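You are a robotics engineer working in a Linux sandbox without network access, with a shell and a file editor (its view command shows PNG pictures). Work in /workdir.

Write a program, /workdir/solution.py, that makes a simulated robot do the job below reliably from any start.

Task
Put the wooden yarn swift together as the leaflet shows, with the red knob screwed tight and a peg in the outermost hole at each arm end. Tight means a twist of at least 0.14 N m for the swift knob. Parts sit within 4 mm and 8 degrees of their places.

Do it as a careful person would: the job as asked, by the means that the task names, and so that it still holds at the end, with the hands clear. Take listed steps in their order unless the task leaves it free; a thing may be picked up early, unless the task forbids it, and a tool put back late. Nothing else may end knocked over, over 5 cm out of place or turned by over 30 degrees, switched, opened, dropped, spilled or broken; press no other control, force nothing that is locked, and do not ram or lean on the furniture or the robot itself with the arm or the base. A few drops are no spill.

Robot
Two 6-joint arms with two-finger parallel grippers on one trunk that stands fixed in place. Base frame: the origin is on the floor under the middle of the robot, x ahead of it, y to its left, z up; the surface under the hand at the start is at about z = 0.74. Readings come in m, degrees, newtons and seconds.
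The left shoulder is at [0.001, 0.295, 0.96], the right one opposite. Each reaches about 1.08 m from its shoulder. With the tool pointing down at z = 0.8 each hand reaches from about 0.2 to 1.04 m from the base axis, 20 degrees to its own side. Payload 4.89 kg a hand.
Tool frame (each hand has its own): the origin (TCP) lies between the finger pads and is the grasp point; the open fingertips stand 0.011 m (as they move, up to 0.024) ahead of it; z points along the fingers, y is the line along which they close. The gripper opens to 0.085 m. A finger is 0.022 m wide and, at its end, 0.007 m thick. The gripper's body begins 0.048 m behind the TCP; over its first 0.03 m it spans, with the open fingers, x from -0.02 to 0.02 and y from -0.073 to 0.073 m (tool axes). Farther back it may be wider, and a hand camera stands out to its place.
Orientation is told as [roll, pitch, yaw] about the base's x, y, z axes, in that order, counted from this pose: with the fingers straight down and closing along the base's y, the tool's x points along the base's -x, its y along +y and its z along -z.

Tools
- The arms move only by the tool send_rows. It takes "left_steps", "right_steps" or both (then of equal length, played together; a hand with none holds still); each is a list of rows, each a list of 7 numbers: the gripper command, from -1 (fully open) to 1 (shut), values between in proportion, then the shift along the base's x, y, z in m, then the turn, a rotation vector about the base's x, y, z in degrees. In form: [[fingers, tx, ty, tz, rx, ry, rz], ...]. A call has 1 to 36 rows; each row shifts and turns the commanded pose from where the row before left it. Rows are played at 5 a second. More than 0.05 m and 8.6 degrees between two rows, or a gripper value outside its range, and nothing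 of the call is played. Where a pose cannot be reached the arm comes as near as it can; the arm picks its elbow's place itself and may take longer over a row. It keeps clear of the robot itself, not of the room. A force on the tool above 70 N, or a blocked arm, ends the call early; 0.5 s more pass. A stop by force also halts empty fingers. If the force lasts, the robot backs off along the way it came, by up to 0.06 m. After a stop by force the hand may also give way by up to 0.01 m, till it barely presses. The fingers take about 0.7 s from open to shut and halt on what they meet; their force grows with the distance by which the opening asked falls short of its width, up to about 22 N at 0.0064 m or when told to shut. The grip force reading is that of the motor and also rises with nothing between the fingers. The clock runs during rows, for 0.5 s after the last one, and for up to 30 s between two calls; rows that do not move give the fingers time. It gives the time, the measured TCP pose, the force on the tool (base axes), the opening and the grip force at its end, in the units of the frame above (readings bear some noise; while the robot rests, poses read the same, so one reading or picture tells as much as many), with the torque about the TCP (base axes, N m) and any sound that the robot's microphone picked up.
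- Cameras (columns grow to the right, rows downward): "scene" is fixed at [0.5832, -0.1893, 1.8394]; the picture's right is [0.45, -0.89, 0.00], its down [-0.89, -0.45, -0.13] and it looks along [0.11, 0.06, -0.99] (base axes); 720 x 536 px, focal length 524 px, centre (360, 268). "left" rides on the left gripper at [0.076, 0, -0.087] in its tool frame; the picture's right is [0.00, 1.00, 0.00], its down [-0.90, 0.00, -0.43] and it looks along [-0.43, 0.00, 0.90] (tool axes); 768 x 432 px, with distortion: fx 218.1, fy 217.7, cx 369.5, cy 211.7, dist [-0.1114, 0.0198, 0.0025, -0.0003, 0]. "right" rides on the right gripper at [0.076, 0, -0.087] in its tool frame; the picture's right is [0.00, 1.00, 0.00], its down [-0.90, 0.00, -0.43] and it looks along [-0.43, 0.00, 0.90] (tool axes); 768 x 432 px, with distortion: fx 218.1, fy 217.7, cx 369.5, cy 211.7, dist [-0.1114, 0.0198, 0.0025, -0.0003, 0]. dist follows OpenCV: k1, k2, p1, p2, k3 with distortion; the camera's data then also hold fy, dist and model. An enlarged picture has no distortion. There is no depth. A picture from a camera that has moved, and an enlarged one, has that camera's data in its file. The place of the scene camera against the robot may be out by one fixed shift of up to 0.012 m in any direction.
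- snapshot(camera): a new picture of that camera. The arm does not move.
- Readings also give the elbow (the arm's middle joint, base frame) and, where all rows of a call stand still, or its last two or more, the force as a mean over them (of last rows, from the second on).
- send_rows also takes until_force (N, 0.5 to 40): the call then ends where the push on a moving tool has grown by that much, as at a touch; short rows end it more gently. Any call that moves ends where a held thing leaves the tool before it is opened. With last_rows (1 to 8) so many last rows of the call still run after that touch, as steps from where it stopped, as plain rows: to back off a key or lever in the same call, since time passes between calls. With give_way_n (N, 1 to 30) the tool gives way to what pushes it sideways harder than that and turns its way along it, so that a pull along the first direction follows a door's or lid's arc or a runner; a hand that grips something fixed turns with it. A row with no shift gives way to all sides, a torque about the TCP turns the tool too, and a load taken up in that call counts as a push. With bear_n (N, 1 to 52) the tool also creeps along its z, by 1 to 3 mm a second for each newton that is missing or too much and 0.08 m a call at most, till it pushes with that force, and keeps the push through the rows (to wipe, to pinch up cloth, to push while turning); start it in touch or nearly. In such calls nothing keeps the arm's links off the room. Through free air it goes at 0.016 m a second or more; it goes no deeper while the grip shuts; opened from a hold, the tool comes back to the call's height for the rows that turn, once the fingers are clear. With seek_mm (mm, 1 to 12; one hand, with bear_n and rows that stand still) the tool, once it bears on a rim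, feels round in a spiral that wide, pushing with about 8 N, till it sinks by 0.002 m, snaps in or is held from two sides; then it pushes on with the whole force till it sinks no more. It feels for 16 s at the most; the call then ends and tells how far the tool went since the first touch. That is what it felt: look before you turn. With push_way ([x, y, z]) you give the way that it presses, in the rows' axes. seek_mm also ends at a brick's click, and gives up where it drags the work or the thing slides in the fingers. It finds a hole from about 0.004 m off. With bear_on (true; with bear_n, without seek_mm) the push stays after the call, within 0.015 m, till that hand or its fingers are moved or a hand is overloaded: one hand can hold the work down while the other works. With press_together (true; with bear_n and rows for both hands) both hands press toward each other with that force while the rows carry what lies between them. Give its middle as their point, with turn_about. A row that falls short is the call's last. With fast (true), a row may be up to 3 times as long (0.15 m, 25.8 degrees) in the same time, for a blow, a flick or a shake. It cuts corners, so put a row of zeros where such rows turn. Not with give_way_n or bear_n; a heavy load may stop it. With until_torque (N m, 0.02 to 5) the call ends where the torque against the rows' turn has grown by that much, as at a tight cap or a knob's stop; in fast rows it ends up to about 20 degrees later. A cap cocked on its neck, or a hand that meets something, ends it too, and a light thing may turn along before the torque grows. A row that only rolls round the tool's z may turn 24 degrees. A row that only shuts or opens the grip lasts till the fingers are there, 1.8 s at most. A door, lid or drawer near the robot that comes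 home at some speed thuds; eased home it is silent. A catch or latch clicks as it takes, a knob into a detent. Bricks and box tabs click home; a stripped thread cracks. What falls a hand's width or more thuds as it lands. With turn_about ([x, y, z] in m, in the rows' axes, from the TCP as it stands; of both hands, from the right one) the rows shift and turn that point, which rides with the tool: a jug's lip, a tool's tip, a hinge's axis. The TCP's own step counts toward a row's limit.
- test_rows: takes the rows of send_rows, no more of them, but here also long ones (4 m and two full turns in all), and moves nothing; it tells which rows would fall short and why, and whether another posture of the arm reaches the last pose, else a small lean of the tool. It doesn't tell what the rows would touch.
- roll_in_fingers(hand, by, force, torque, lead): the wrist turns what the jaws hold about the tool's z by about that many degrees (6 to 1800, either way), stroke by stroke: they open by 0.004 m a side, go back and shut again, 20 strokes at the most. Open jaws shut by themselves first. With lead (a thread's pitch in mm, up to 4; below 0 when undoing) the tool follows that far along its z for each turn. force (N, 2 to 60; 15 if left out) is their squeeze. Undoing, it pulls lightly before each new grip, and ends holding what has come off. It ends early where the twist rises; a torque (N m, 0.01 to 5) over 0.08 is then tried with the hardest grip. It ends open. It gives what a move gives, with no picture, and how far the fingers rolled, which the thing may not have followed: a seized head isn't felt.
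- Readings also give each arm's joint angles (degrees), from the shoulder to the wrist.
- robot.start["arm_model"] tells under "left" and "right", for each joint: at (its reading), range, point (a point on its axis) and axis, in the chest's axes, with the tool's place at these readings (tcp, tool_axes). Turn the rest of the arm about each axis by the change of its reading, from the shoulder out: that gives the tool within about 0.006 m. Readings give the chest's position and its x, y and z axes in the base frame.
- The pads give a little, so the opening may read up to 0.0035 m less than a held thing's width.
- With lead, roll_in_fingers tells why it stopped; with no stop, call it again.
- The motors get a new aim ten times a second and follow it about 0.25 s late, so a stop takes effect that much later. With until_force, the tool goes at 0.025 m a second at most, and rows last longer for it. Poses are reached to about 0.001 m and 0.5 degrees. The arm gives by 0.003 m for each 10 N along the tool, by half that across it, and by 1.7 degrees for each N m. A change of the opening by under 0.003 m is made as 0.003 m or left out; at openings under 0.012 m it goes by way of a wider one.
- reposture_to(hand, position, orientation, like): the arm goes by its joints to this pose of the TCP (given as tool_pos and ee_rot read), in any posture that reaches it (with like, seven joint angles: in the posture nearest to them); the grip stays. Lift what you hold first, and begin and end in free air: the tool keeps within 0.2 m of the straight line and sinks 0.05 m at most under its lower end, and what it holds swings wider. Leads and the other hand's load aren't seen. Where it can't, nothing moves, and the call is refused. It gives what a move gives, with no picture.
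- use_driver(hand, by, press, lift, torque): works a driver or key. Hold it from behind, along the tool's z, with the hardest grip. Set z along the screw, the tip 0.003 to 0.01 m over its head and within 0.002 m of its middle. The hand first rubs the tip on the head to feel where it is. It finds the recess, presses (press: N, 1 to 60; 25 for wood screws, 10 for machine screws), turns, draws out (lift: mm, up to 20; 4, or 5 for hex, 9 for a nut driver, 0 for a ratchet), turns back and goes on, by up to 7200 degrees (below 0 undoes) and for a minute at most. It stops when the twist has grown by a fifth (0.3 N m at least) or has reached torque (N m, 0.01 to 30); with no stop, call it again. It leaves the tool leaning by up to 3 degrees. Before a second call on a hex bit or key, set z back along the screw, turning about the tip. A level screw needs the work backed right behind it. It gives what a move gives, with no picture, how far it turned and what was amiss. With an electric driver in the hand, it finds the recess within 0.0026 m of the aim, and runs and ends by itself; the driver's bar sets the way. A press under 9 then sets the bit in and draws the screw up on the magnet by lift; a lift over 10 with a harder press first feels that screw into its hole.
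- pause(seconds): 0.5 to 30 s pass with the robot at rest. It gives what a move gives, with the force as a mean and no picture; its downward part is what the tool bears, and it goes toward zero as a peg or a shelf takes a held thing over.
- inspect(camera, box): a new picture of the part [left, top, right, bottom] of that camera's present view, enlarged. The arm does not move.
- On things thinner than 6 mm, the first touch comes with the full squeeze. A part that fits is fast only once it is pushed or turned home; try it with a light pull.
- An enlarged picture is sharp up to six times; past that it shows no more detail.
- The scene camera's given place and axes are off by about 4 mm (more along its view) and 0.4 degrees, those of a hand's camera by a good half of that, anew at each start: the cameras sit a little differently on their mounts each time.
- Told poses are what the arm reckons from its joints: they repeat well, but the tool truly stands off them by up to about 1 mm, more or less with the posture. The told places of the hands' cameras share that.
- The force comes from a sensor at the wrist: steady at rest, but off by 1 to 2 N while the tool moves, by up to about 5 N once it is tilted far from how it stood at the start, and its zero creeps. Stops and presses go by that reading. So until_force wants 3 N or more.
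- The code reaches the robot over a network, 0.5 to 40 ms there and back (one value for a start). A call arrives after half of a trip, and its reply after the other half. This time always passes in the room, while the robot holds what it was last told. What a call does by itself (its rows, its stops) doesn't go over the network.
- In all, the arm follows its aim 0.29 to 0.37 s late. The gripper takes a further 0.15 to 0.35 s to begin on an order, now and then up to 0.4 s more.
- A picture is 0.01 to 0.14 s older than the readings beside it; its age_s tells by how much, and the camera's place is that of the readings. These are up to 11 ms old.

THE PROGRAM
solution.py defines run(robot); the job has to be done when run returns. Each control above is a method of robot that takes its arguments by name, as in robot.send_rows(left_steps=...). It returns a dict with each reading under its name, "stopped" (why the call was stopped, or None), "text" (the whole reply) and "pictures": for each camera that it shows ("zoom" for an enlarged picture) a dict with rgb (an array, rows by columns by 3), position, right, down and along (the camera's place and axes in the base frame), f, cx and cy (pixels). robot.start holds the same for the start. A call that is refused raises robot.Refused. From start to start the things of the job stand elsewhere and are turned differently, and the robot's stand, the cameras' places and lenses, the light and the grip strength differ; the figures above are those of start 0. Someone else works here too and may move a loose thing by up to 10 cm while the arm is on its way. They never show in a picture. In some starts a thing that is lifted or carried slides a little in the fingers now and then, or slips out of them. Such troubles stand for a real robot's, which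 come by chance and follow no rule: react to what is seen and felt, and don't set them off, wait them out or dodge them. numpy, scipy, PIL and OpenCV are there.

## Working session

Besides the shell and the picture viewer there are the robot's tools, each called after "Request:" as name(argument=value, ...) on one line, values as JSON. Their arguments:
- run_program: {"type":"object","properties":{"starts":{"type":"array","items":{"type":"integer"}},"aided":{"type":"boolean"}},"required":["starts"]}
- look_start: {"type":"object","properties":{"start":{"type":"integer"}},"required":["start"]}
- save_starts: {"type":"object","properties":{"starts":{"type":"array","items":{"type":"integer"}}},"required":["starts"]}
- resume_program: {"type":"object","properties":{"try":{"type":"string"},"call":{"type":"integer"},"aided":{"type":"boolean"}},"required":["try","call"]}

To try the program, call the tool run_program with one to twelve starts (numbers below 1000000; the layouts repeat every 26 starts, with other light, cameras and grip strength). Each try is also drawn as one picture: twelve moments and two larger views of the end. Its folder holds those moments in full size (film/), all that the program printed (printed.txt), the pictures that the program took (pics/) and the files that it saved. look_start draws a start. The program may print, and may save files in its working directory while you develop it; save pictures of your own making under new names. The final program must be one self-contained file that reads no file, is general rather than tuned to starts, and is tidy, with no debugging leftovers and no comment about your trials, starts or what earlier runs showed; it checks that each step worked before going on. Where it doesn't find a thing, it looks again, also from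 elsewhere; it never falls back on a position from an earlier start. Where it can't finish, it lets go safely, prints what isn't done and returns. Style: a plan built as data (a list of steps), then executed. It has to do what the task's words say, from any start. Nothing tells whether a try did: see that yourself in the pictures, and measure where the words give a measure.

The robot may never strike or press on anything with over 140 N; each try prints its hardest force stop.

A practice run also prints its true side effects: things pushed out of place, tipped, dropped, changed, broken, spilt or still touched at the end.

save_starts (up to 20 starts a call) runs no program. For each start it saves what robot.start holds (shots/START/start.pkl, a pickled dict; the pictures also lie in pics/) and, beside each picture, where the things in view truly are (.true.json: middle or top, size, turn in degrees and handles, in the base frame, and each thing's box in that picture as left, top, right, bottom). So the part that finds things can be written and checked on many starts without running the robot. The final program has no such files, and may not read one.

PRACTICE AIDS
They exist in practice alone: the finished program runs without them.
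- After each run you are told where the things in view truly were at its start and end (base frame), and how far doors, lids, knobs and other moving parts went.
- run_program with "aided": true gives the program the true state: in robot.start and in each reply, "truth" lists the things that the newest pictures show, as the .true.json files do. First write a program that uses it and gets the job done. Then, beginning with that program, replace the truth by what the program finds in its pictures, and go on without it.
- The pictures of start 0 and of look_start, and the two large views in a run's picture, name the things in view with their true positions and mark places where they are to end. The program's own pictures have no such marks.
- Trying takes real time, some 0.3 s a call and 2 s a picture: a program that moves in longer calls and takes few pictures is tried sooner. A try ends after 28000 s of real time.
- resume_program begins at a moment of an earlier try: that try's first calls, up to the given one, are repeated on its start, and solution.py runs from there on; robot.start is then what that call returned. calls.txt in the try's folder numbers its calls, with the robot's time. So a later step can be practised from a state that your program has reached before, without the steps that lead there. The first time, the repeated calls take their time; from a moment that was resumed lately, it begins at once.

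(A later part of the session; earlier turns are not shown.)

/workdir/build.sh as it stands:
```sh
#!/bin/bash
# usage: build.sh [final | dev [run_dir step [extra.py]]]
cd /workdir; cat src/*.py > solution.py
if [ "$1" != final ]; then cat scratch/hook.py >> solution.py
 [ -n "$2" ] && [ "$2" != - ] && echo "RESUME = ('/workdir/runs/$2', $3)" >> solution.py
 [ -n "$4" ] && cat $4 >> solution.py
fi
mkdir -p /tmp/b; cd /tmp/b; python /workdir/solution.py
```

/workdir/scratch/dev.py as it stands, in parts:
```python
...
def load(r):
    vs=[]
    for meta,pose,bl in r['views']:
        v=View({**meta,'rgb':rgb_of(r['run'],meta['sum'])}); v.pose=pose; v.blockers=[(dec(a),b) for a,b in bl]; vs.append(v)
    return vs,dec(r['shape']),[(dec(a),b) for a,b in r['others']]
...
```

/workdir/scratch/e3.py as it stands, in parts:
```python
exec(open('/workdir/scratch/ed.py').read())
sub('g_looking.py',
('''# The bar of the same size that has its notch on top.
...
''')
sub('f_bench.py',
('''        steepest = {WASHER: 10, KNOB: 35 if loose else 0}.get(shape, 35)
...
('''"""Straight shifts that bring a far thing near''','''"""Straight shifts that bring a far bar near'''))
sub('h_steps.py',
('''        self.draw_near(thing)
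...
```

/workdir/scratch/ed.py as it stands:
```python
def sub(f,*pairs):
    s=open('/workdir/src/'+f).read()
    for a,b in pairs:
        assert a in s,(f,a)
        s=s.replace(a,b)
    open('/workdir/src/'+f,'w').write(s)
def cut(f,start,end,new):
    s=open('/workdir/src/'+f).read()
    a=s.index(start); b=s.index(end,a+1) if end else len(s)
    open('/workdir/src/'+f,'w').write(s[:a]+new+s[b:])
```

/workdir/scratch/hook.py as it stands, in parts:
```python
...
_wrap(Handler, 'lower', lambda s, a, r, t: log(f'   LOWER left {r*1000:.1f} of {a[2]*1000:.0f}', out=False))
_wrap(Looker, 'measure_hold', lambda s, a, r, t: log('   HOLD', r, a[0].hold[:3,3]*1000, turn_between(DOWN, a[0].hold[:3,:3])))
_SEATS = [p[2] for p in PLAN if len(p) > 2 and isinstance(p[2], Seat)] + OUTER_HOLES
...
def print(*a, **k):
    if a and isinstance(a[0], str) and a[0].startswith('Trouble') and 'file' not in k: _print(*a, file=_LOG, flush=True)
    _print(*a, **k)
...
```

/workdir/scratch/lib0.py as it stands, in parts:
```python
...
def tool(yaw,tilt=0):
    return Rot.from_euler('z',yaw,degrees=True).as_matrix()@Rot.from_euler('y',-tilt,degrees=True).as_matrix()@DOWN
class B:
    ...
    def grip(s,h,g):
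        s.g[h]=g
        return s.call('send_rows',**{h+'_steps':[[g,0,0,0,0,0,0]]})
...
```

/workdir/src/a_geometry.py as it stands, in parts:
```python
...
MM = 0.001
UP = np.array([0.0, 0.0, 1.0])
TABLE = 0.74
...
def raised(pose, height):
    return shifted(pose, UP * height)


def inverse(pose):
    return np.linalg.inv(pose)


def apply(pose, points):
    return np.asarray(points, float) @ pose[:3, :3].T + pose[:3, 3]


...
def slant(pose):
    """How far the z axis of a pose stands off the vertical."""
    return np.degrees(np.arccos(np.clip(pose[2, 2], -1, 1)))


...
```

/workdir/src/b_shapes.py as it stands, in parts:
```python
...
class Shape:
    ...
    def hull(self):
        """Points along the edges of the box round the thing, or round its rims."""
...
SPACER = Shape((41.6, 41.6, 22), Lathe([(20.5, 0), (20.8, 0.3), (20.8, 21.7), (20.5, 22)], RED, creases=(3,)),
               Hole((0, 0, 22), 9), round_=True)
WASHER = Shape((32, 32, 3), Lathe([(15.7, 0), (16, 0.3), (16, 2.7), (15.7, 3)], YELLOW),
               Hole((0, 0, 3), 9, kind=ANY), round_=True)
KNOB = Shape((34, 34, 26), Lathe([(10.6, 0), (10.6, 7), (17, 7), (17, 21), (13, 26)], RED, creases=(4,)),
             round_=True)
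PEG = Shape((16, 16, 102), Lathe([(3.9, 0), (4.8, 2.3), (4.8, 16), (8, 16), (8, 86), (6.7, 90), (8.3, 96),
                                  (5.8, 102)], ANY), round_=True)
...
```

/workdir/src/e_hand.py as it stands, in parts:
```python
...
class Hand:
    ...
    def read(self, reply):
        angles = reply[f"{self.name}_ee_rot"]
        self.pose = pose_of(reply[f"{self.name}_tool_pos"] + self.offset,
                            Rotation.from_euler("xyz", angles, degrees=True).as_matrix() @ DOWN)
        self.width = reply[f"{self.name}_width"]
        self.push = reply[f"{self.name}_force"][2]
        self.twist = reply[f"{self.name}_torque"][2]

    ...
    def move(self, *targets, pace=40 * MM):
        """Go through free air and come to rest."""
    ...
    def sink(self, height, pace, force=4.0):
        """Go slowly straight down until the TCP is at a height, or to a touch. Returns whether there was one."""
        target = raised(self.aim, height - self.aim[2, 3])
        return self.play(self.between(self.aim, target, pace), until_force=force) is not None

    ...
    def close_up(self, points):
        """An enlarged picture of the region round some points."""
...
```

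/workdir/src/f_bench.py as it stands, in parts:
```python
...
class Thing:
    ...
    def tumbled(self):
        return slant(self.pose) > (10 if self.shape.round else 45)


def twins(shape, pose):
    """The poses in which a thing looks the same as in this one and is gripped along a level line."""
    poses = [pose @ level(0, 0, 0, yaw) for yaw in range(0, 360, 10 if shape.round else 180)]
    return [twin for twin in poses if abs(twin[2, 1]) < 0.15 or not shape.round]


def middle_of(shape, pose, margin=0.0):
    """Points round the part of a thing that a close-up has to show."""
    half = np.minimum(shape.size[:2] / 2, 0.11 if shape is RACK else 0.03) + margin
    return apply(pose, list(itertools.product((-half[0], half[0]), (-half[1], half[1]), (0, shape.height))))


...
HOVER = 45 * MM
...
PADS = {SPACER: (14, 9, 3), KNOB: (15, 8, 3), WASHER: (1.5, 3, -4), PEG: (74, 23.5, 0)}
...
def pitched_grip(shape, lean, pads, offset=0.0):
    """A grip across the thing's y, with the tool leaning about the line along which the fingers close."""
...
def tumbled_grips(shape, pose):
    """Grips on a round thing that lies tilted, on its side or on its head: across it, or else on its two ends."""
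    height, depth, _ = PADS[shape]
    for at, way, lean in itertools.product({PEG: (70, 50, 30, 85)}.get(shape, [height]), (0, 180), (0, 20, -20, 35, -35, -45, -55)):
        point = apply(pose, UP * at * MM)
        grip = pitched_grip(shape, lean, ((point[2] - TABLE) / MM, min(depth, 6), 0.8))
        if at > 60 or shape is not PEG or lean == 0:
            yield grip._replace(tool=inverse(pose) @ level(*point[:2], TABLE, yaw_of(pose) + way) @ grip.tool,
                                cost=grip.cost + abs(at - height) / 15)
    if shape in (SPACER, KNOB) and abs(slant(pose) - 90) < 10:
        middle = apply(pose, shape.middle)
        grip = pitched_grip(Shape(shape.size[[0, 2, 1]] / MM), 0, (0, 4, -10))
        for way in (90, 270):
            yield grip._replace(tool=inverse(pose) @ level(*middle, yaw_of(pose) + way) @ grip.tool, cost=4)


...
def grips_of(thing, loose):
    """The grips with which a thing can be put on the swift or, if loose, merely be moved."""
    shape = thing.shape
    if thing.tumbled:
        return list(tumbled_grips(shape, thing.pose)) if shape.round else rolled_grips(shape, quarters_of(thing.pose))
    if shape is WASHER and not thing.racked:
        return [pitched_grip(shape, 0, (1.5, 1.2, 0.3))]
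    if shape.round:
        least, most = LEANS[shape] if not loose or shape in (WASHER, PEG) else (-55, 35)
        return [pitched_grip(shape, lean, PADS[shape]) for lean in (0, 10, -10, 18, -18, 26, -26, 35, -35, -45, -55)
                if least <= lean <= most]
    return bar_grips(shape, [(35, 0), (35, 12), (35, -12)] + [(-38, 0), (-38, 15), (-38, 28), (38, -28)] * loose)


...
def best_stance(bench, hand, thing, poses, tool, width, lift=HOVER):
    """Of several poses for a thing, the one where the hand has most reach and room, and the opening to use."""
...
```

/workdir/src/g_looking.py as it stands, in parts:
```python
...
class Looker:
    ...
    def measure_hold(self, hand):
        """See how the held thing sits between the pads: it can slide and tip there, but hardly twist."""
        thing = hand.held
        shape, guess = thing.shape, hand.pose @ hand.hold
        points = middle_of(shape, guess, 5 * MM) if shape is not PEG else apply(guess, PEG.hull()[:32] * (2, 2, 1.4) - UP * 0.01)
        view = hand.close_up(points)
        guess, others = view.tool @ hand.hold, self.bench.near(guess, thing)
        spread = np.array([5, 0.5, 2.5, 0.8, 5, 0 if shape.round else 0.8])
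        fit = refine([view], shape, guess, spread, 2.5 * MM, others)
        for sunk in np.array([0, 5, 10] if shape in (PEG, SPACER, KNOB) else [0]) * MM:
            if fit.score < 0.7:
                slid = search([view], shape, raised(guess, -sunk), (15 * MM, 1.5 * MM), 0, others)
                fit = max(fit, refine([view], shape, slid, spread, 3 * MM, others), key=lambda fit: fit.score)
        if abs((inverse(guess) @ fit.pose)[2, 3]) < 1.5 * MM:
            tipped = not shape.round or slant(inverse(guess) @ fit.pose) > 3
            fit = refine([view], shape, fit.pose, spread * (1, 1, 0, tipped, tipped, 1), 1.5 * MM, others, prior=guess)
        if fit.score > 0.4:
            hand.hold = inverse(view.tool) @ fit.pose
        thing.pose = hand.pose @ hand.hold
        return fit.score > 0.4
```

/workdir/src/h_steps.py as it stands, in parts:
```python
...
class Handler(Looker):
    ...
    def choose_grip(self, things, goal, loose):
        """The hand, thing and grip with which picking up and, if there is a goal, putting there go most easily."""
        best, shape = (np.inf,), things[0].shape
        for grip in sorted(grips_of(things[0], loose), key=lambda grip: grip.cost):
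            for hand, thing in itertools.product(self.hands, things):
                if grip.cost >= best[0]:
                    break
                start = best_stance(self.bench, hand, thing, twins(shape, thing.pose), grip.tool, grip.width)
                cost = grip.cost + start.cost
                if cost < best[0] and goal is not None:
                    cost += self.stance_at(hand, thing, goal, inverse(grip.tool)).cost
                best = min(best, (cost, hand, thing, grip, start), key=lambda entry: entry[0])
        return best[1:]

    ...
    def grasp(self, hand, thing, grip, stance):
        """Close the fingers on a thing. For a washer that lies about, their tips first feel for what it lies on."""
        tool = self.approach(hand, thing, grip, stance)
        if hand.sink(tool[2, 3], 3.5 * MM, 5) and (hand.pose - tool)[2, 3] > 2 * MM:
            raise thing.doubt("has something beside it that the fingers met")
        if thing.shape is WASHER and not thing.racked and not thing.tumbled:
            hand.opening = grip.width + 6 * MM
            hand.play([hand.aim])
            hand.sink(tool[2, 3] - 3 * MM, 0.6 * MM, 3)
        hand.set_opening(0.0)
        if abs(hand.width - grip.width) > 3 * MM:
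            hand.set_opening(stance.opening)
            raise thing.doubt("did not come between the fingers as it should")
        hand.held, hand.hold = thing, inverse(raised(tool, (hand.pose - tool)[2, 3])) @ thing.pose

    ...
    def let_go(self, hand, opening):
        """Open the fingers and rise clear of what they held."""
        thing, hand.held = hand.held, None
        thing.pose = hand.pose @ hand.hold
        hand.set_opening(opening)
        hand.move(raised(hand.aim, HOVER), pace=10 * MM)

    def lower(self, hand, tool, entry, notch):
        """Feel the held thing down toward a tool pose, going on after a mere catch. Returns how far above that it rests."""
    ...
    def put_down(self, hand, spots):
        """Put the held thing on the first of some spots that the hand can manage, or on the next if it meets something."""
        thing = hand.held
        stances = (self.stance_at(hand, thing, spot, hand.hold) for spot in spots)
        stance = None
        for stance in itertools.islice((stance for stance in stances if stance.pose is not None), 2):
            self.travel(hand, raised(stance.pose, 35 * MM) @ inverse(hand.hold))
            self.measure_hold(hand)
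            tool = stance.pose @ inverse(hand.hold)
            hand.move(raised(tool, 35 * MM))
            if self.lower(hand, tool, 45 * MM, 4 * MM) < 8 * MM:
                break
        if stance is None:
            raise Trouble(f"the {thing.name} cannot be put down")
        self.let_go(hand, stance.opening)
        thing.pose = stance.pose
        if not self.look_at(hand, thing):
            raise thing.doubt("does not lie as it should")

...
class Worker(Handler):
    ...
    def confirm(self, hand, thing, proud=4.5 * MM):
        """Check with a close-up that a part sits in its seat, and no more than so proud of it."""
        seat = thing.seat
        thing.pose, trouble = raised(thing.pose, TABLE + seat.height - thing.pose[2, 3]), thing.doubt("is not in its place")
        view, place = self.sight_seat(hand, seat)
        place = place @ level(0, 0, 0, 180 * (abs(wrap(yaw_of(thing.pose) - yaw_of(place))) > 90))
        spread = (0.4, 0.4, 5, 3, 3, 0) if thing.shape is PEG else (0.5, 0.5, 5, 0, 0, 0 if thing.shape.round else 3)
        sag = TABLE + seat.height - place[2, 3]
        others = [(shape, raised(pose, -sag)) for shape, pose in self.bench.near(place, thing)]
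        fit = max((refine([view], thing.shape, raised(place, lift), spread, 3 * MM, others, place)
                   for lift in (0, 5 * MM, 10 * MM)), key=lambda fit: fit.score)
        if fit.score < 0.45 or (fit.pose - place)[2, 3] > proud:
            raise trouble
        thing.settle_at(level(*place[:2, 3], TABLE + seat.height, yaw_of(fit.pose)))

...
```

```bash
cd /workdir && cat scratch/dev.py | head -60; ls runs | tail -60 | tr '\n' ' '; python - <<'E'
import pickle,glob,re
import numpy as np
rows={}
for d in sorted(glob.glob('/workdir/runs/0[34]*_start*')):
    try: f=open(d+'/fits.pkl','rb')
    except: continue
    prev=None;best={}
    while True:
        try: r=pickle.load(f)
        except Exception: break
        if r['caller'] in('confirm','<genexpr>') and isinstance(r['shape'],str) and r['shape'] in('SPACER','WASHER','KNOB','PEG') and r['prior'] is not None:
            k=(r['shape'],r['views'][0][0].get('no'))
            if k not in best or r['fit'][1]>best[k][1]: best[k]=r['fit']
    for k,v in best.items(): rows.setdefault(k[0],[]).append((round(v[1],2),{a:round(b,2) for a,b in v[2].items()},d[-14:]))
for s,r in rows.items():
    r.sort(key=lambda x:x[1].get('body',0)); print(s,len(r)); 
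    for x in r[:8]: print('  ',x)
    r.sort(key=lambda x:x[0]); print('  by score');
    for x in r[:5]: print('  ',x)
E
```

```text
import sys,glob,json,time,pickle
import numpy as np
from PIL import Image
for f in sorted(glob.glob('/workdir/src/*.py')): exec(compile(open(f).read(),f,'exec'))
np.set_printoptions(precision=2,suppress=True,linewidth=170)
def pic(path):
    d=json.load(open(path.replace('.png','.json')))
    for k in ('position','right','down','along','dist'):
        if k in d: d[k]=np.array(d[k],float)
    d['rgb']=np.array(Image.open(path).convert('RGB')); return d
def draw(view,items,others=(),scale=1):
    im=cv2.resize(view.rgb.astype(np.uint8),None,fx=scale,fy=scale,interpolation=cv2.INTER_CUBIC)
    col=[(255,255,0),(0,255,0),(0,255,255),(255,0,255),(0,128,255)]
    for sh,pose in items:
        e,px,n=view.edges(sh,pose,others)
        for p,q,k in zip(px,n,e.kinds):
            p=(p+0.5)*scale-0.5
            cv2.line(im,tuple((p*16).astype(int)),tuple(((p+q*3)*16).astype(int)),col[k],1,cv2.LINE_AA,4)
    return im
def sheet(ims,cols,out):
    h=max(i.shape[0] for i in ims); w=max(i.shape[1] for i in ims)
    W=np.zeros((h*((len(ims)+cols-1)//cols),w*cols,3),np.uint8)
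    for k,i in enumerate(ims): W[k//cols*h:k//cols*h+i.shape[0],k%cols*w:k%cols*w+i.shape[1]]=i
    Image.fromarray(W).save(out)
def show(f): return f"{f.pose[:3,3]*1000} yaw {yaw_of(f.pose):.2f} slant {slant(f.pose):.2f} score {f.score:.2f} "+' '.join(f'{k}:{v:.2f}' for k,v in sorted(f.marks.items()))
def dec(e):
    if isinstance(e,str): return globals()[e]
    if isinstance(e,tuple): return gripper_shape(e[1])
    return group(np.eye(4),[(dec(a),b) for a,b in e])
_idx={}
def rgb_of(run,total):
    if run not in _idx:
        _idx[run]={int(np.array(Image.open(f).convert('RGB')).astype(np.int64).sum()):f for f in glob.glob(f'/workdir/runs/{run}/pics/*.png')}
    return np.array(Image.open(_idx[run][total]).convert('RGB'))
def records(run):
    f=open(f'/workdir/runs/{run}/fits.pkl','rb')
    while True:
        try: r=pickle.load(f)
        except EOFError: return
        r['run']=run; yield r
def load(r):
    vs=[]
    for meta,pose,bl in r['views']:
        v=View({**meta,'rgb':rgb_of(r['run'],meta['sum'])}); v.pose=pose; v.blockers=[(dec(a),b) for a,b in bl]; vs.append(v)
    return vs,dec(r['shape']),[(dec(a),b) for a,b in r['others']]
def replay(r):
    vs,sh,ot=load(r); L=r['locate']
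    return (locate(vs,sh,L['guess'],L['reach'],L['turn_reach'],L['height'],ot) if L else refine(vs,sh,r['guess'],r['spread'],r['play'],ot,r['prior'])),vs,sh,ot
031_start4 032_start4 033_start4 034_start4 035_start0 035_start1 035_start10 035_start2 035_start3 035_start5 035_start6 035_start7 035_start8 035_start9 036_start4 037_start4 038_start4 039_start0 039_start1 039_start10 039_start11 039_start12 039_start2 039_start3 039_start5 039_start6 039_start7 039_start8 039_start9 040_start13 040_start14 040_start15 040_start16 040_start17 040_start18 040_start19 040_start20 040_start21 040_start22 040_start7 040_start9 042_start13 042_start23 042_start24 042_start25 042_start26 042_start27 042_start28 042_start29 042_start31 042_start32 042_start4 042_start7 043_start26 044_start26 045_start29 046_start23 047_start32 048_start31 049_start25 PEG 99
   (0.92, {'body': np.float64(0.92)}, 'uns/038_start4')
   (0.92, {'body': np.float64(0.92)}, 'ns/039_start11')
   (0.92, {'body': np.float64(0.92)}, 'ns/049_start25')
   (0.94, {'body': np.float64(0.94)}, 'uns/039_start0')
   (0.94, {'body': np.float64(0.94)}, 'ns/039_start11')
   (0.94, {'body': np.float64(0.94)}, 'ns/040_start15')
   (0.94, {'body': np.float64(0.94)}, 'ns/040_start16')
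   (0.95, {'body': np.float64(0.95)}, 'uns/039_start1')
  by score
   (0.92, {'body': np.float64(0.92)}, 'uns/038_start4')
   (0.92, {'body': np.float64(0.92)}, 'ns/039_start11')
   (0.92, {'body': np.float64(0.92)}, 'ns/049_start25')
   (0.94, {'body': np.float64(0.94)}, 'uns/039_start0')
   (0.94, {'body': np.float64(0.94)}, 'ns/039_start11')
SPACER 33
   (0.83, {'body': np.float64(0.73), 'hole': np.float64(0.94)}, 'ns/042_start29')
   (0.68, {'body': np.float64(0.79), 'hole': np.float64(0.56)}, 'ns/039_start10')
   (0.9, {'body': np.float64(0.8), 'hole': np.float64(1.0)}, 'ns/042_start28')
   (0.9, {'hole': np.float64(1.0), 'body': np.float64(0.81)}, 'uns/039_start3')
   (0.82, {'body': np.float64(0.82), 'hole': np.float64(0.81)}, 'uns/039_start0')
   (0.68, {'hole': np.float64(0.55), 'body': np.float64(0.82)}, 'ns/040_start17')
   (0.85, {'body': np.float64(0.83), 'hole': np.float64(0.88)}, 'ns/040_start19')
   (0.75, {'hole': np.float64(0.65), 'body': np.float64(0.85)}, 'ns/042_start32')
  by score
   (0.43, {'hole': np.float64(0.0), 'body': np.float64(0.85)}, 'ns/048_start31')
   (0.48, {'body': np.float64(0.9), 'hole': np.float64(0.06)}, 'ns/042_start23')
   (0.63, {'hole': np.float64(0.35), 'body': np.float64(0.92)}, 'ns/040_start14')
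   (0.64, {'hole': np.float64(0.36), 'body': np.float64(0.92)}, 'uns/042_start4')
   (0.66, {'hole': np.float64(0.42), 'body': np.float64(0.9)}, 'uns/039_start6')
WASHER 56
   (0.8, {'hole': np.float64(1.0), 'body': np.float64(0.6)}, 'ns/040_start14')
   (0.61, {'body': np.float64(0.6), 'hole': np.float64(0.62)}, 'ns/042_start28')
   (0.62, {'hole': np.float64(0.62), 'body': np.float64(0.62)}, 'ns/042_start25')
   (0.69, {'body': np.float64(0.63), 'hole': np.float64(0.75)}, 'uns/040_start9')
   (0.73, {'body': np.float64(0.65), 'hole': np.float64(0.81)}, 'ns/039_start12')
   (0.83, {'hole': np.float64(1.0), 'body': np.float64(0.66)}, 'ns/040_start18')
   (0.8, {'hole': np.float64(0.94), 'body': np.float64(0.66)}, 'ns/042_start32')
   (0.78, {'body': np.float64(0.68), 'hole': np.float64(0.88)}, 'ns/040_start19')
  by score
   (0.55, {'body': np.float64(0.98), 'hole': np.float64(0.13)}, 'uns/039_start0')
   (0.56, {'body': np.float64(1.0), 'hole': np.float64(0.12)}, 'uns/039_start2')
   (0.61, {'body': np.float64(0.6), 'hole': np.float64(0.62)}, 'ns/042_start28')
   (0.62, {'hole': np.float64(0.62), 'body': np.float64(0.62)}, 'ns/042_start25')
   (0.63, {'hole': np.float64(0.53), 'body': np.float64(0.74)}, 'ns/040_start21')
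KNOB 24
   (0.64, {'body': np.float64(0.64)}, 'uns/039_start5')
   (0.85, {'body': np.float64(0.85)}, 'ns/039_start10')
   (0.85, {'body': np.float64(0.85)}, 'ns/040_start16')
   (0.9, {'body': np.float64(0.9)}, 'ns/039_start11')
   (0.91, {'body': np.float64(0.91)}, 'uns/039_start1')
   (0.91, {'body': np.float64(0.91)}, 'uns/039_start6')
   (0.91, {'body': np.float64(0.91)}, 'ns/040_start20')
   (0.91, {'body': np.float64(0.91)}, 'ns/042_start28')
  by score
   (0.64, {'body': np.float64(0.64)}, 'uns/039_start5')
   (0.85, {'body': np.float64(0.85)}, 'ns/039_start10')
   (0.85, {'body': np.float64(0.85)}, 'ns/040_start16')
   (0.9, {'body': np.float64(0.9)}, 'ns/039_start11')
   (0.91, {'body': np.float64(0.91)}, 'uns/039_start1')
```

```bash
cd /workdir && python - <<'E'
exec(open('scratch/ed.py').read())
sub('h_steps.py',
 ("        if fit.score < 0.45 or (fit.pose - place)[2, 3] > proud:", "        if fit.marks.get(\"body\", fit.score) < 0.45 or (fit.pose - place)[2, 3] > proud:"),
 ("raised(stance.pose, 35 * MM) @ inverse(hand.hold))\n            self.measure_hold(hand)", "raised(stance.pose, HOVER) @ inverse(hand.hold))\n            self.measure_hold(hand)"),
 ("            hand.move(raised(tool, 35 * MM))\n            if self.lower(hand, tool, 45 * MM, 4 * MM) < 8 * MM:", "            hand.move(raised(tool, 35 * MM))\n            if self.lower(hand, tool, 45 * MM, 4 * MM) < 8 * MM:"))
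sub('g_looking.py',
 ("        points = middle_of(shape, guess, 5 * MM) if shape is not PEG else apply(guess, PEG.hull()[:32] * (2, 2, 1.4) - UP * 0.01)\n        view = hand.close_up(points)\n",
  "        shank = apply(guess, PEG.hull()[:32] * (2, 2, 1.6) - UP * 25 * MM)\n        view = hand.close_up(shank if shape is PEG else middle_of(shape, guess, 5 * MM))\n"),
 ("        for sunk in np.array([0, 5, 10] if shape in (PEG, SPACER, KNOB) else [0]) * MM:\n            if fit.score < 0.7:",
  "        for sunk in np.arange(0, {PEG: 30, SPACER: 15, KNOB: 15}.get(shape, 5), 5) * MM:\n            if fit.score < (0.8 if shape is PEG else 0.7):"),
 ("        thing.pose = hand.pose @ hand.hold\n        return fit.score > 0.4\n", "        thing.pose = hand.pose @ hand.hold\n"))
sub('f_bench.py',
 ("        return slant(self.pose) > (10 if self.shape.round else 45)", "        return slant(self.pose) > (22 if self.shape is WASHER else 10 if self.shape.round else 45)"))
E
grep -n "==\|Trouble\|SEEK\|GRIP\|HOLD" runs/047_start32/log.txt | head -50; grep -n "==\|Trouble\|SEEK\|GRIP\|HOLD" runs/049_start25/log.txt | head -50; cat runs/047_start32/calls.txt | head -3; python - <<'E'
import pickle,glob,re
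import numpy as np
r=[]
for d in sorted(glob.glob('/workdir/runs/0[34]*_start*')):
    try: f=open(d+'/fits.pkl','rb')
    except: continue
    seen=set()
    while True:
        try: x=pickle.load(f)
        except Exception: break
        if x['caller']=='measure_hold' and x['shape']=='PEG':
            no=x['views'][0][0].get('no')
            if no not in seen: seen.add(no); r.append((round(x['fit'][1],2),d[-12:],x['n']))
print(len(r),sorted(r)[:20])
E
```

```text
1:== 10 put on the second washer (call 196, t 0, real 0)
2:== RECOVER call 196 t 0
31:   SEEK8 WASHER guess [ 792.4 -222.1] -> [ 792.7 -299.3  742.8] yaw 86.6 sl 10.1 tilt 10 score 0.95 3s
32:   GRIP 5.2s ('right', 'washer', 'cost', 1.7, np.float64(2.9), 'open', 46, '[ 795.2 -298.1  766.9] yaw 125.9 sl 6.8')
40:Trouble: the washer did not come between the fingers as it should
41:== RECOVER call 220 t 469.4
70:   SEEK17 WASHER guess [ 793.1 -298.5] -> [ 786.5 -303.4  743.7] yaw 85.6 sl 13.4 tilt 13 score 0.91 3s
71:   GRIP 4.4s ('right', 'washer', 'cost', 2.9, np.float64(1.3), 'open', 46, '[ 780.5 -304.1  769.2] yaw -131.9 sl 14.2')
79:Trouble: the washer did not come between the fingers as it should
80:== RECOVER call 245 t 521.5
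108:   SEEK26 WASHER guess [ 786.5 -303. ] -> [ 788.8 -304.1  744.1] yaw 87.6 sl 15.0 tilt 15 score 0.90 3s
109:   GRIP 4.1s ('right', 'washer', 'cost', 1.7, np.float64(4.7), 'open', 37, '[ 788.8 -296.4  765.7] yaw 98.2 sl 19.9')
115:Trouble: the washer has something beside it that the fingers met
116:== RECOVER call 267 t 569.6
144:   SEEK35 WASHER guess [ 789.5 -303.7] -> [ 790.4 -303.3  744. ] yaw 88.6 sl 14.4 tilt 14 score 0.94 4s
145:   GRIP 4.1s ('right', 'washer', 'cost', 1.7, np.float64(4.6), 'open', 37, '[ 790.2 -295.6  765.7] yaw 99.2 sl 19.9')
156:   HOLD True [-1.  -0.5 25.7] [ -10.1   -1.2 -179.7]
163:Trouble: the washer slipped out of the fingers
164:== RECOVER call 295 t 631.4
192:   SEEK49 WASHER guess [785. -25.] -> [762.6   0.2 808. ] yaw 39.7 sl 3.5 tilt 3 score 0.92 3s
193:   GRIP 1.2s None
194:   GRIP 1.2s None
195:   GRIP 1.2s None
196:   GRIP 1.2s None
197:   GRIP 1.2s None
198:   GRIP 1.2s None
199:   GRIP 1.2s None
200:   GRIP 1.2s None
201:   GRIP 1.2s None
202:   GRIP 1.2s None
203:   GRIP 1.2s None
204:Trouble: there is no way to move the washer
1:== 15 put in the third peg (call 425, t 0, real 0)
2:== RECOVER call 425 t 0
9:Trouble: the right hand did not get where it was sent (None)
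10:== RECOVER call 430 t 1086.7
22:   HOLD True [27.7  0.  82. ] [-0.4 21.3  0.1]
32:   HOLD True [30.4  0.2 81. ] [-0.4 21.3  0.1]
42:Trouble: the peg does not lie as it should
43:== RECOVER call 450 t 1121.4
68:   SEEK14 PEG guess [615. 135.] -> [654.  169.9 748. ] yaw -134.7 sl 90.0 tilt 90 score 0.99 5s
69:   GRIP 0.5s ('right', 'peg', 'cost', 3.2, np.float64(0.0), 'open', 30, '[595.7 111.  766.4] yaw -134.7 sl 35.0')
82:   HOLD True [-57.6   0.3  62.2] [  83.1    0.  -159.7]
109:== end 17 (call 492, t 1247.1, real 529)
1 2.5 s send_rows
2 5.2 s send_rows
3 5.2 s snapshot
153 [(0.23, 's/042_start7', 320), (0.29, '/042_start28', 226), (0.33, '/042_start28', 229), (0.35, '/042_start28', 235), (0.38, '/042_start28', 241), (0.39, '/042_start28', 247), (0.4, '/042_start28', 232), (0.4, '/042_start28', 244), (0.41, '/042_start28', 238), (0.53, '/042_start28', 223), (0.58, '/042_start25', 230), (0.58, '/042_start25', 236), (0.59, 's/042_start7', 338), (0.6, '/042_start25', 239), (0.6, '/042_start25', 242), (0.6, '/042_start25', 248), (0.6, 's/042_start7', 335), (0.61, '/042_start25', 227), (0.61, '/042_start25', 233), (0.61, '/042_start25', 245)]
```

```bash
cd /workdir && python - <<'E'
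exec(open('scratch/ed.py').read())
sub('f_bench.py', ("        return [pitched_grip(shape, 0, (1.5, 1.2, 0.3))]", "        return [pitched_grip(shape, 0, (1.5, 0, 2))]"))
sub('h_steps.py', ("            hand.sink(tool[2, 3] - 3 * MM, 0.6 * MM, 3)", "            hand.sink(tool[2, 3] - 4.5 * MM, 0.6 * MM, 3)"))
E
sed -i "s/log('   HOLD', r, a\[0\]/log('   HOLD', a[0]/" scratch/hook.py; cat scratch/x_one.py; ls runs/042_start32/*.pkl | tr '\n' ' '; ls runs/047_start32/*.pkl | tr '\n' ' '; ./build.sh dev 042_start32 "'rec196'" /workdir/scratch/x_one.py
```

```text
def before(w, k):
    if _DONE: return 'stop'
runs/042_start32/fits.pkl runs/042_start32/seeks.pkl runs/042_start32/start.pkl runs/042_start32/state0.pkl runs/042_start32/state1.pkl runs/042_start32/state10.pkl runs/042_start32/state2.pkl runs/042_start32/state3.pkl runs/042_start32/state4.pkl runs/042_start32/state5.pkl runs/042_start32/state6.pkl runs/042_start32/state7.pkl runs/042_start32/state8.pkl runs/042_start32/state9.pkl runs/042_start32/staterec196.pkl runs/042_start32/staterec232.pkl runs/042_start32/staterec262.pkl runs/042_start32/staterec286.pkl runs/047_start32/fits.pkl runs/047_start32/seeks.pkl runs/047_start32/start.pkl runs/047_start32/state10.pkl runs/047_start32/staterec196.pkl runs/047_start32/staterec220.pkl runs/047_start32/staterec245.pkl runs/047_start32/staterec267.pkl runs/047_start32/staterec295.pkl 
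```

Request:
resume_program(try="runs/042_start32", call=196)

```text
start 32: the program ran to its end; ended at 693 s after 136 calls; force stops 0; side effects: none; picture: runs/050_start32/film.png
truly, at the start (base frame, m): 
truly, at the end (base frame, m): swift foot with axle middle [0.743, 0.01, 0.781], turned -90.0 degrees; swift cross foot middle [0.743, 0.011, 0.752], turned -180.0 degrees; swift hub middle [0.744, 0.011, 0.775], turned 117.0 degrees; swift arm middle [0.743, 0.01, 0.798], turned -44.0 degrees; swift arm middle [0.743, 0.011, 0.798], turned 46.0 degrees; yarn peg middle [0.843, -0.322, 0.797], turned -81.0 degrees; yarn peg middle [0.851, -0.372, 0.797], turned -81.0 degrees; yarn peg middle [0.858, -0.421, 0.797], turned -81.0 degrees; yarn peg middle [0.866, -0.471, 0.797], turned -81.0 degrees; brass washer middle [0.788, -0.303, 0.745], turned -71.0 degrees; swift knob middle [0.805, 0.15, 0.753], turned 110.0 degrees
== RECOVER call 196 t 0
   SEEK8 WASHER guess [ 792.4 -222.1] -> [ 792.7 -299.2  742.7] yaw 88.3 sl 9.6 tilt 10 score 0.94 5s
Trouble: the washer did not come between the fingers as it should
== RECOVER call 222 t 469.6
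   SEEK17 WASHER guess [ 793.4 -298.4] -> [ 792.7 -299.3  743.8] yaw 87.9 sl 13.8 tilt 14 score 0.93 5s
Trouble: the washer did not come between the fingers as it should
== RECOVER call 250 t 525.0
   SEEK26 WASHER guess [ 793.1 -298.6] -> [ 789.9 -300.8  744. ] yaw 86.0 sl 14.5 tilt 14 score 0.93 5s
Trouble: the washer did not come between the fingers as it should
== RECOVER call 277 t 579.8
   SEEK35 WASHER guess [ 790.2 -300.5] -> [ 787.8 -303.   744.3] yaw 82.5 sl 15.4 tilt 15 score 0.91 5s
Trouble: the washer has something beside it that the fingers met
== RECOVER call 300 t 628.8
   SEEK44 WASHER guess [ 788.5 -302.4] -> [ 788.6 -302.7  744.1] yaw 89.3 sl 15.0 tilt 15 score 0.91 4s
Trouble: the washer did not come between the fingers as it should
FAILED in step 10 call 327: <run_path>.Stuck: one step kept going wrong
```

```bash
cd /workdir && sed -n 31,46p runs/050_start32/log.txt | cut -c1-260; sed -n 75,88p runs/050_start32/log.txt | cut -c1-260; cat scratch/m.py; ls runs/050_start32/*.jpg | head -30
```

```text
   SEEK8 WASHER guess [ 792.4 -222.1] -> [ 792.7 -299.2  742.7] yaw 88.3 sl 9.6 tilt 10 score 0.94 5s
   GRIP 0.8s ('right', 'washer', 'cost', 0.0, np.float64(2.3), 'open', 46, '[ 792.8 -295.2  766.8] yaw 148.7 sl 9.6')
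#215 t458.8 send r 10r d[  61.3 -213.2 -101.4]  -> [ 791.9 -294.   812.8] [-8.0, -5.0, -30.7] w61.9 F[0.5, 0.4, -0.2] T[0.0, 0.1, 0.02]   e76.0
#216 inspect right [310, 155, 438, 258]
   fit9 WASHER #216 [ 793.4 -298.4  742.2] yaw 88.3 sl 9.6 d[-0.4 -0.1 -0.3] score 0.88 body:0.88 hole:0.88
#217 t460.7 send r 6r d[  1.6  -0.3 -11. ]  -> [ 793.7 -294.5  801.2] [-8.0, -5.0, -31.2] w46.0 F[0.0, -0.3, -0.1] T[0.08, 0.02, 0.03]   e75.8
#218 t463.4 send r 10r d[  0.    0.  -34.4] {'until_force': 5} -> [ 793.8 -294.3  767.5] [-8.0, -5.0, -31.2] w46.0 F[-0.2, -0.5, -0.3] T[0.11, -0.01, 0.05]   e76.6
#219 t464.7 send r 1r d[0. 0. 0.]  -> [ 793.8 -294.3  767.5] [-8.0, -5.0, -31.2] w37.9 F[-0.3, 0.2, -0.5] T[0.0, -0.03, 0.06]   e76.6
#220 t466.3 send r 8r d[ 0.   0.  -4.5] {'until_force': 3} -> [ 793.6 -294.4  765.9] [-8.0, -5.0, -31.2] w37.9 F[-0.8, 0.3, 0.4] T[0.02, -0.07, 0.06] stopped in row 5 (right hand): the force on the tool changed by as much as was asked; the commanded pose now l
#221 t467.7 send r 1r d[0. 0. 0.]  -> [ 793.9 -293.6  768.6] [-7.9, -5.1, -31.1] w0.0 F[-0.4, 2.3, 5.5] T[-0.05, -0.02, 0.04]   e76.6
#222 t469.6 send r 1r d[0. 0. 0.]  -> [ 794.  -293.6  768.7] [-8.0, -5.0, -31.2] w46.0 F[0.5, 0.3, 0.1] T[0.0, 0.09, 0.02]   e76.5
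Trouble: the washer did not come between the fingers as it should
== RECOVER call 222 t 469.6
#223 t470.5 send l 1r d[0. 0. 0.]  -> [ 499.5  519.9 1050.5] [-0.2, -0.5, -0.2] w85.2 F[-0.1, -0.1, -0.4] T[0.03, -0.01, 0.02]   e110.5
#224 t471.8 send l 3r d[0. 0. 0.]  -> [ 499.5  519.9 1050.5] [-0.2, -0.5, -0.2] w85.2 F[0.0, 0.1, -0.5] T[-0.01, 0.0, 0.01]   e110.5
#225 t473.1 send r 1r d[0. 0. 0.]  -> [ 794.  -293.6  768.7] [-8.0, -5.0, -31.2] w55.9 F[0.4, 0.3, -0.1] T[0.0, 0.08, 0.03]   e76.5
#243 inspect right [312, 146, 440, 252]
   fit18 WASHER #243 [ 793.1 -298.6  743. ] yaw 87.9 sl 13.8 d[ 0.4 -0.2 -0.6] score 0.66 body:0.41 hole:0.92
#244 t514.0 send r 6r d[  0.3   1.  -10.3]  -> [ 792.9 -292.3  802.4] [-6.9, -11.6, -61.6] w46.0 F[1.0, -0.3, -0.8] T[0.06, 0.16, 0.01]   e74.4
#245 t515.9 send r 6r d[ 0.5 -0.4  0.2]  -> [ 793.7 -293.1  802.6] [-6.9, -11.6, -61.6] w46.0 F[0.5, 0.1, -0.6] T[-0.01, 0.08, 0.03]   e74.3
#246 t518.5 send r 10r d[  0.   0. -35.] {'until_force': 5} -> [ 793.7 -292.9  767.3] [-6.9, -11.6, -61.6] w46.0 F[-0.5, -0.1, -0.1] T[0.05, -0.06, 0.08]   e75.1
#247 t519.8 send r 1r d[0. 0. 0.]  -> [ 793.7 -293.   767.1] [-6.9, -11.6, -61.6] w37.9 F[-0.4, 0.0, 0.3] T[0.05, -0.03, 0.07]   e75.1
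#248 t521.7 send r 8r d[ 0.   0.  -4.5] {'until_force': 3} -> [ 793.4 -293.2  766.4] [-6.9, -11.6, -61.6] w37.9 F[-0.1, -0.5, 0.3] T[0.09, -0.01, 0.06] stopped in row 7 (right hand): the force on the tool changed by as much as was asked; the commanded pose now
#249 t523.1 send r 1r d[0. 0. 0.]  -> [ 794.  -292.5  767.9] [-6.7, -11.6, -61.6] w0.0 F[1.1, 1.7, 3.8] T[0.03, 0.0, 0.05]   e75.1
#250 t525.0 send r 1r d[0. 0. 0.]  -> [ 793.7 -292.5  767.5] [-6.9, -11.6, -61.6] w46.4 F[0.4, 0.1, -0.1] T[0.04, 0.07, 0.03]   e75.0
Trouble: the washer did not come between the fingers as it should
== RECOVER call 250 t 525.0
#251 t525.9 send l 1r d[0. 0. 0.]  -> [ 499.3  520.1 1050.5] [-0.2, -0.4, -0.2] w85.2 F[0.6, -0.5, -0.7] T[0.07, 0.08, 0.01]   e110.4
#252 t527.2 send l 3r d[0. 0. 0.]  -> [ 499.3  520.1 1050.5] [-0.2, -0.4, -0.2] w85.2 F[0.7, -0.4, -0.7] T[0.06, 0.1, 0.01]   e110.3
#253 t528.5 send r 1r d[0. 0. 0.]  -> [ 793.8 -292.5  767.5] [-6.9, -11.6, -61.6] w56.4 F[0.1, 0.0, 0.0] T[0.05, 0.03, 0.04]   e75.0
import sys,glob,cv2,numpy as np
# m.py run cols size fitnumbers...
run,cols,size=sys.argv[1],int(sys.argv[2]),int(sys.argv[3]); ims=[]
for a in sys.argv[4:]:
    f=(glob.glob(f'/workdir/runs/{run}/f{int(a):03d}_*.jpg') if a.isdigit() else glob.glob(f'/workdir/runs/{run}/{a}'))[0]
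    im=cv2.imread(f); k=size/max(im.shape[:2]); im=cv2.resize(im,None,fx=k,fy=k,interpolation=cv2.INTER_AREA)
    cv2.putText(im,f.split('/')[-1][:-4],(4,16),0,0.55,(255,255,0),1,cv2.LINE_AA); ims.append(im)
h=max(i.shape[0] for i in ims); w=max(i.shape[1] for i in ims)
W=np.zeros((h*((len(ims)+cols-1)//cols),w*cols,3),np.uint8)
for k,i in enumerate(ims): W[k//cols*h:k//cols*h+i.shape[0],k%cols*w:k%cols*w+i.shape[1]]=i
cv2.imwrite('/workdir/scratch/a.png',W)
runs/050_start32/f005_RACK.jpg
runs/050_start32/f007_KNOB.jpg
runs/050_start32/f009_WASHER.jpg
runs/050_start32/f014_RACK.jpg
runs/050_start32/f016_KNOB.jpg
runs/050_start32/f018_WASHER.jpg
runs/050_start32/f023_RACK.jpg
runs/050_start32/f025_KNOB.jpg
runs/050_start32/f027_WASHER.jpg
runs/050_start32/f032_RACK.jpg
runs/050_start32/f034_KNOB.jpg
runs/050_start32/f036_WASHER.jpg
runs/050_start32/f041_RACK.jpg
runs/050_start32/f043_KNOB.jpg
runs/050_start32/f045_WASHER.jpg
runs/050_start32/s008_0_WASHER.jpg
runs/050_start32/s008_1_WASHER.jpg
runs/050_start32/s008_2_WASHER.jpg
runs/050_start32/s017_0_WASHER.jpg
runs/050_start32/s017_1_WASHER.jpg
runs/050_start32/s017_2_WASHER.jpg
runs/050_start32/s026_0_WASHER.jpg
runs/050_start32/s026_1_WASHER.jpg
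runs/050_start32/s026_2_WASHER.jpg
runs/050_start32/s035_0_WASHER.jpg
runs/050_start32/s035_1_WASHER.jpg
runs/050_start32/s035_2_WASHER.jpg
runs/050_start32/s044_0_WASHER.jpg
runs/050_start32/s044_1_WASHER.jpg
runs/050_start32/s044_2_WASHER.jpg
```

```bash
cd /workdir && python scratch/m.py 050_start32 3 520 s008_0* s008_1* s008_2* 9 18 36
```

```text
(no output)
```

View /workdir/scratch/a.png

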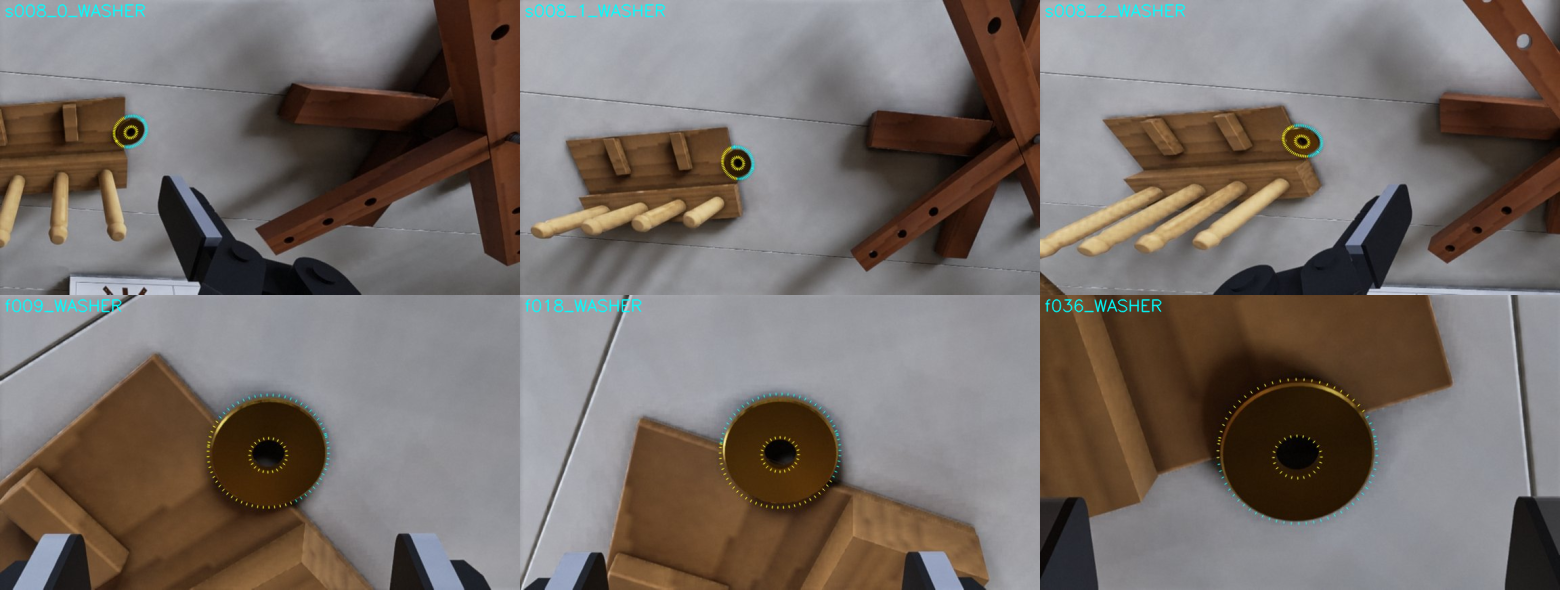

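```bash
cd /workdir && python - <<'E'
exec(open('scratch/ed.py').read())
sub('f_bench.py', ("        return [pitched_grip(shape, 0, (1.5, 0, 2))]", "        return [pitched_grip(shape, 0, (1.5, -1.5, 0))]"),
 ("(22 if self.shape is WASHER else 10", "(4 if self.shape is WASHER else 10"),
 ("    height, depth, _ = PADS[shape]\n", "    height, depth = PADS[shape][0], -1.5 if shape is WASHER else 6\n"),
 ("((point[2] - TABLE) / MM, min(depth, 6), 0.8))", "((point[2] - TABLE) / MM, depth, 0.8))"))
sub('h_steps.py', ("            hand.sink(tool[2, 3] - 4.5 * MM, 0.6 * MM, 3)", "            hand.sink(tool[2, 3] - 5.5 * MM, 0.6 * MM, 3)"),
 ("if thing.shape is WASHER and not thing.racked and not thing.tumbled:", "if thing.shape is WASHER and not thing.racked:"),
 ("                start = best_stance(self.bench, hand, thing, twins(shape, thing.pose), grip.tool, grip.width)\n",
  "                poses = [thing.pose] if thing.tumbled else twins(shape, thing.pose)\n                start = best_stance(self.bench, hand, thing, poses, grip.tool, grip.width)\n"))
E
./build.sh dev 042_start32 "'rec196'" /workdir/scratch/x_one.py
```

```text
(no output)
```

Request:
resume_program(try="runs/042_start32", call=196)

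```text
start 32: the program ran to its end; ended at 639 s after 106 calls; force stops 0; side effects: none; picture: runs/051_start32/film.png
truly, at the start (base frame, m): 
truly, at the end (base frame, m): swift foot with axle middle [0.743, 0.01, 0.781], turned -90.0 degrees; swift cross foot middle [0.743, 0.011, 0.752], turned -180.0 degrees; swift hub middle [0.744, 0.011, 0.775], turned 117.0 degrees; swift arm middle [0.743, 0.01, 0.798], turned -44.0 degrees; swift arm middle [0.743, 0.011, 0.798], turned 46.0 degrees; yarn peg middle [0.843, -0.322, 0.797], turned -81.0 degrees; yarn peg middle [0.851, -0.371, 0.797], turned -81.0 degrees; yarn peg middle [0.858, -0.421, 0.797], turned -81.0 degrees; yarn peg middle [0.866, -0.47, 0.797], turned -81.0 degrees; brass washer middle [0.793, -0.302, 0.745], turned -69.0 degrees; swift knob middle [0.805, 0.15, 0.753], turned 110.0 degrees
== RECOVER call 196 t 0
   SEEK8 WASHER guess [ 792.4 -222.1] -> [ 792.6 -299.   742.5] yaw 89.7 sl 9.1 tilt 9 score 0.95 4s
Trouble: the washer did not come between the fingers as it should
== RECOVER call 224 t 474.7
   SEEK17 WASHER guess [ 793.4 -298.5] -> [ 792.3 -303.3  744.9] yaw 86.5 sl 18.0 tilt 18 score 0.93 4s
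Trouble: there is no way to move the washer
== RECOVER call 242 t 507.6
   SEEK25 WASHER guess [ 792.3 -303.3] -> [ 792.4 -303.3  744.3] yaw 90.3 sl 15.5 tilt 15 score 0.94 4s
Trouble: there is no way to move the washer
== RECOVER call 260 t 545.1
   SEEK33 WASHER guess [ 792.4 -303.3] -> [ 792.2 -303.3  744.9] yaw 77.2 sl 17.9 tilt 18 score 0.94 4s
Trouble: there is no way to move the washer
== RECOVER call 279 t 584.2
   SEEK41 WASHER guess [ 792.2 -303.3] -> [ 792.5 -303.3  744.2] yaw 87.4 sl 15.4 tilt 15 score 0.94 4s
Trouble: there is no way to move the washer
FAILED in step 10 call 297: <run_path>.Stuck: one step kept going wrong
```

```bash
cd /workdir && sed -n 31,44p runs/051_start32/log.txt | cut -c1-260;  python scratch/m.py 051_start32 3 520 9 s017_1* s025_1*
```

```text
   SEEK8 WASHER guess [ 792.4 -222.1] -> [ 792.6 -299.   742.5] yaw 89.7 sl 9.1 tilt 9 score 0.95 4s
   GRIP 0.5s ('right', 'washer', 'cost', 4.6, np.float64(1.8), 'open', 46, '[ 792.7 -272.1  762.7] yaw 89.7 sl 55.0')
#215 t460.2 send r 21r d[  61.2 -190.2 -105.5]  -> [ 792.1 -271.2  808.6] [0.7, 54.7, 90.3] w61.9 F[2.6, -0.4, 0.3] T[0.12, 0.23, -0.19]   e60.0
#216 inspect right [303, 219, 431, 299]
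   fit9 GROUP #216 [ 793.3 -298.2  744. ] yaw 92.8 sl 0.0 d[-0.2  0.5 -0. ] score 0.88 body:0.84 hole:0.92
#217 t462.2 send r 6r d[ -0.   -0.4 -10.8]  -> [ 791.5 -272.1  797.8] [0.6, 54.7, 93.3] w46.0 F[3.1, -0.4, 0.6] T[0.16, 0.28, -0.22]   e63.6
#218 t464.1 send r 6r d[ 0.6  0.5 -0. ]  -> [ 792.7 -271.3  797.9] [0.6, 54.7, 93.3] w46.0 F[2.6, -0.7, 0.9] T[0.21, 0.23, -0.18]   e63.2
#219 t465.9 send r 6r d[-0.5 -0.2 -0.1]  -> [ 792.3 -271.8  797.6] [0.6, 54.7, 93.3] w46.0 F[3.1, -0.5, 0.5] T[0.16, 0.26, -0.22]   e63.4
#220 t468.6 send r 10r d[  0.    0.  -34.8] {'until_force': 5} -> [ 791.8 -272.   762.8] [0.6, 54.7, 93.3] w46.0 F[2.4, -0.9, 0.9] T[0.23, 0.22, -0.14]   e63.4
#221 t469.9 send r 1r d[0. 0. 0.]  -> [ 791.8 -272.   762.8] [0.6, 54.7, 93.3] w37.9 F[2.2, -0.7, 1.1] T[0.24, 0.2, -0.11]   e63.4
#222 t471.8 send r 10r d[ 0.   0.  -5.5] {'until_force': 3} -> [ 791.6 -271.6  761.3] [0.5, 54.7, 93.2] w37.9 F[3.0, -1.3, 2.3] T[0.3, 0.23, -0.2] stopped in row 7 (right hand): the force on the tool changed by as much as was asked; the commanded pose now lies
#223 t473.2 send r 1r d[0. 0. 0.]  -> [ 791.7 -271.5  761.7] [0.5, 54.7, 93.2] w0.0 F[3.1, -0.1, 3.0] T[0.23, 0.23, -0.17]   e63.3
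#224 t474.7 send r 1r d[0. 0. 0.]  -> [ 792.5 -271.2  761.1] [0.5, 54.8, 93.2] w46.0 F[2.1, -0.6, 0.4] T[0.15, 0.19, -0.1]   e63.1
Trouble: the washer did not come between the fingers as it should
```

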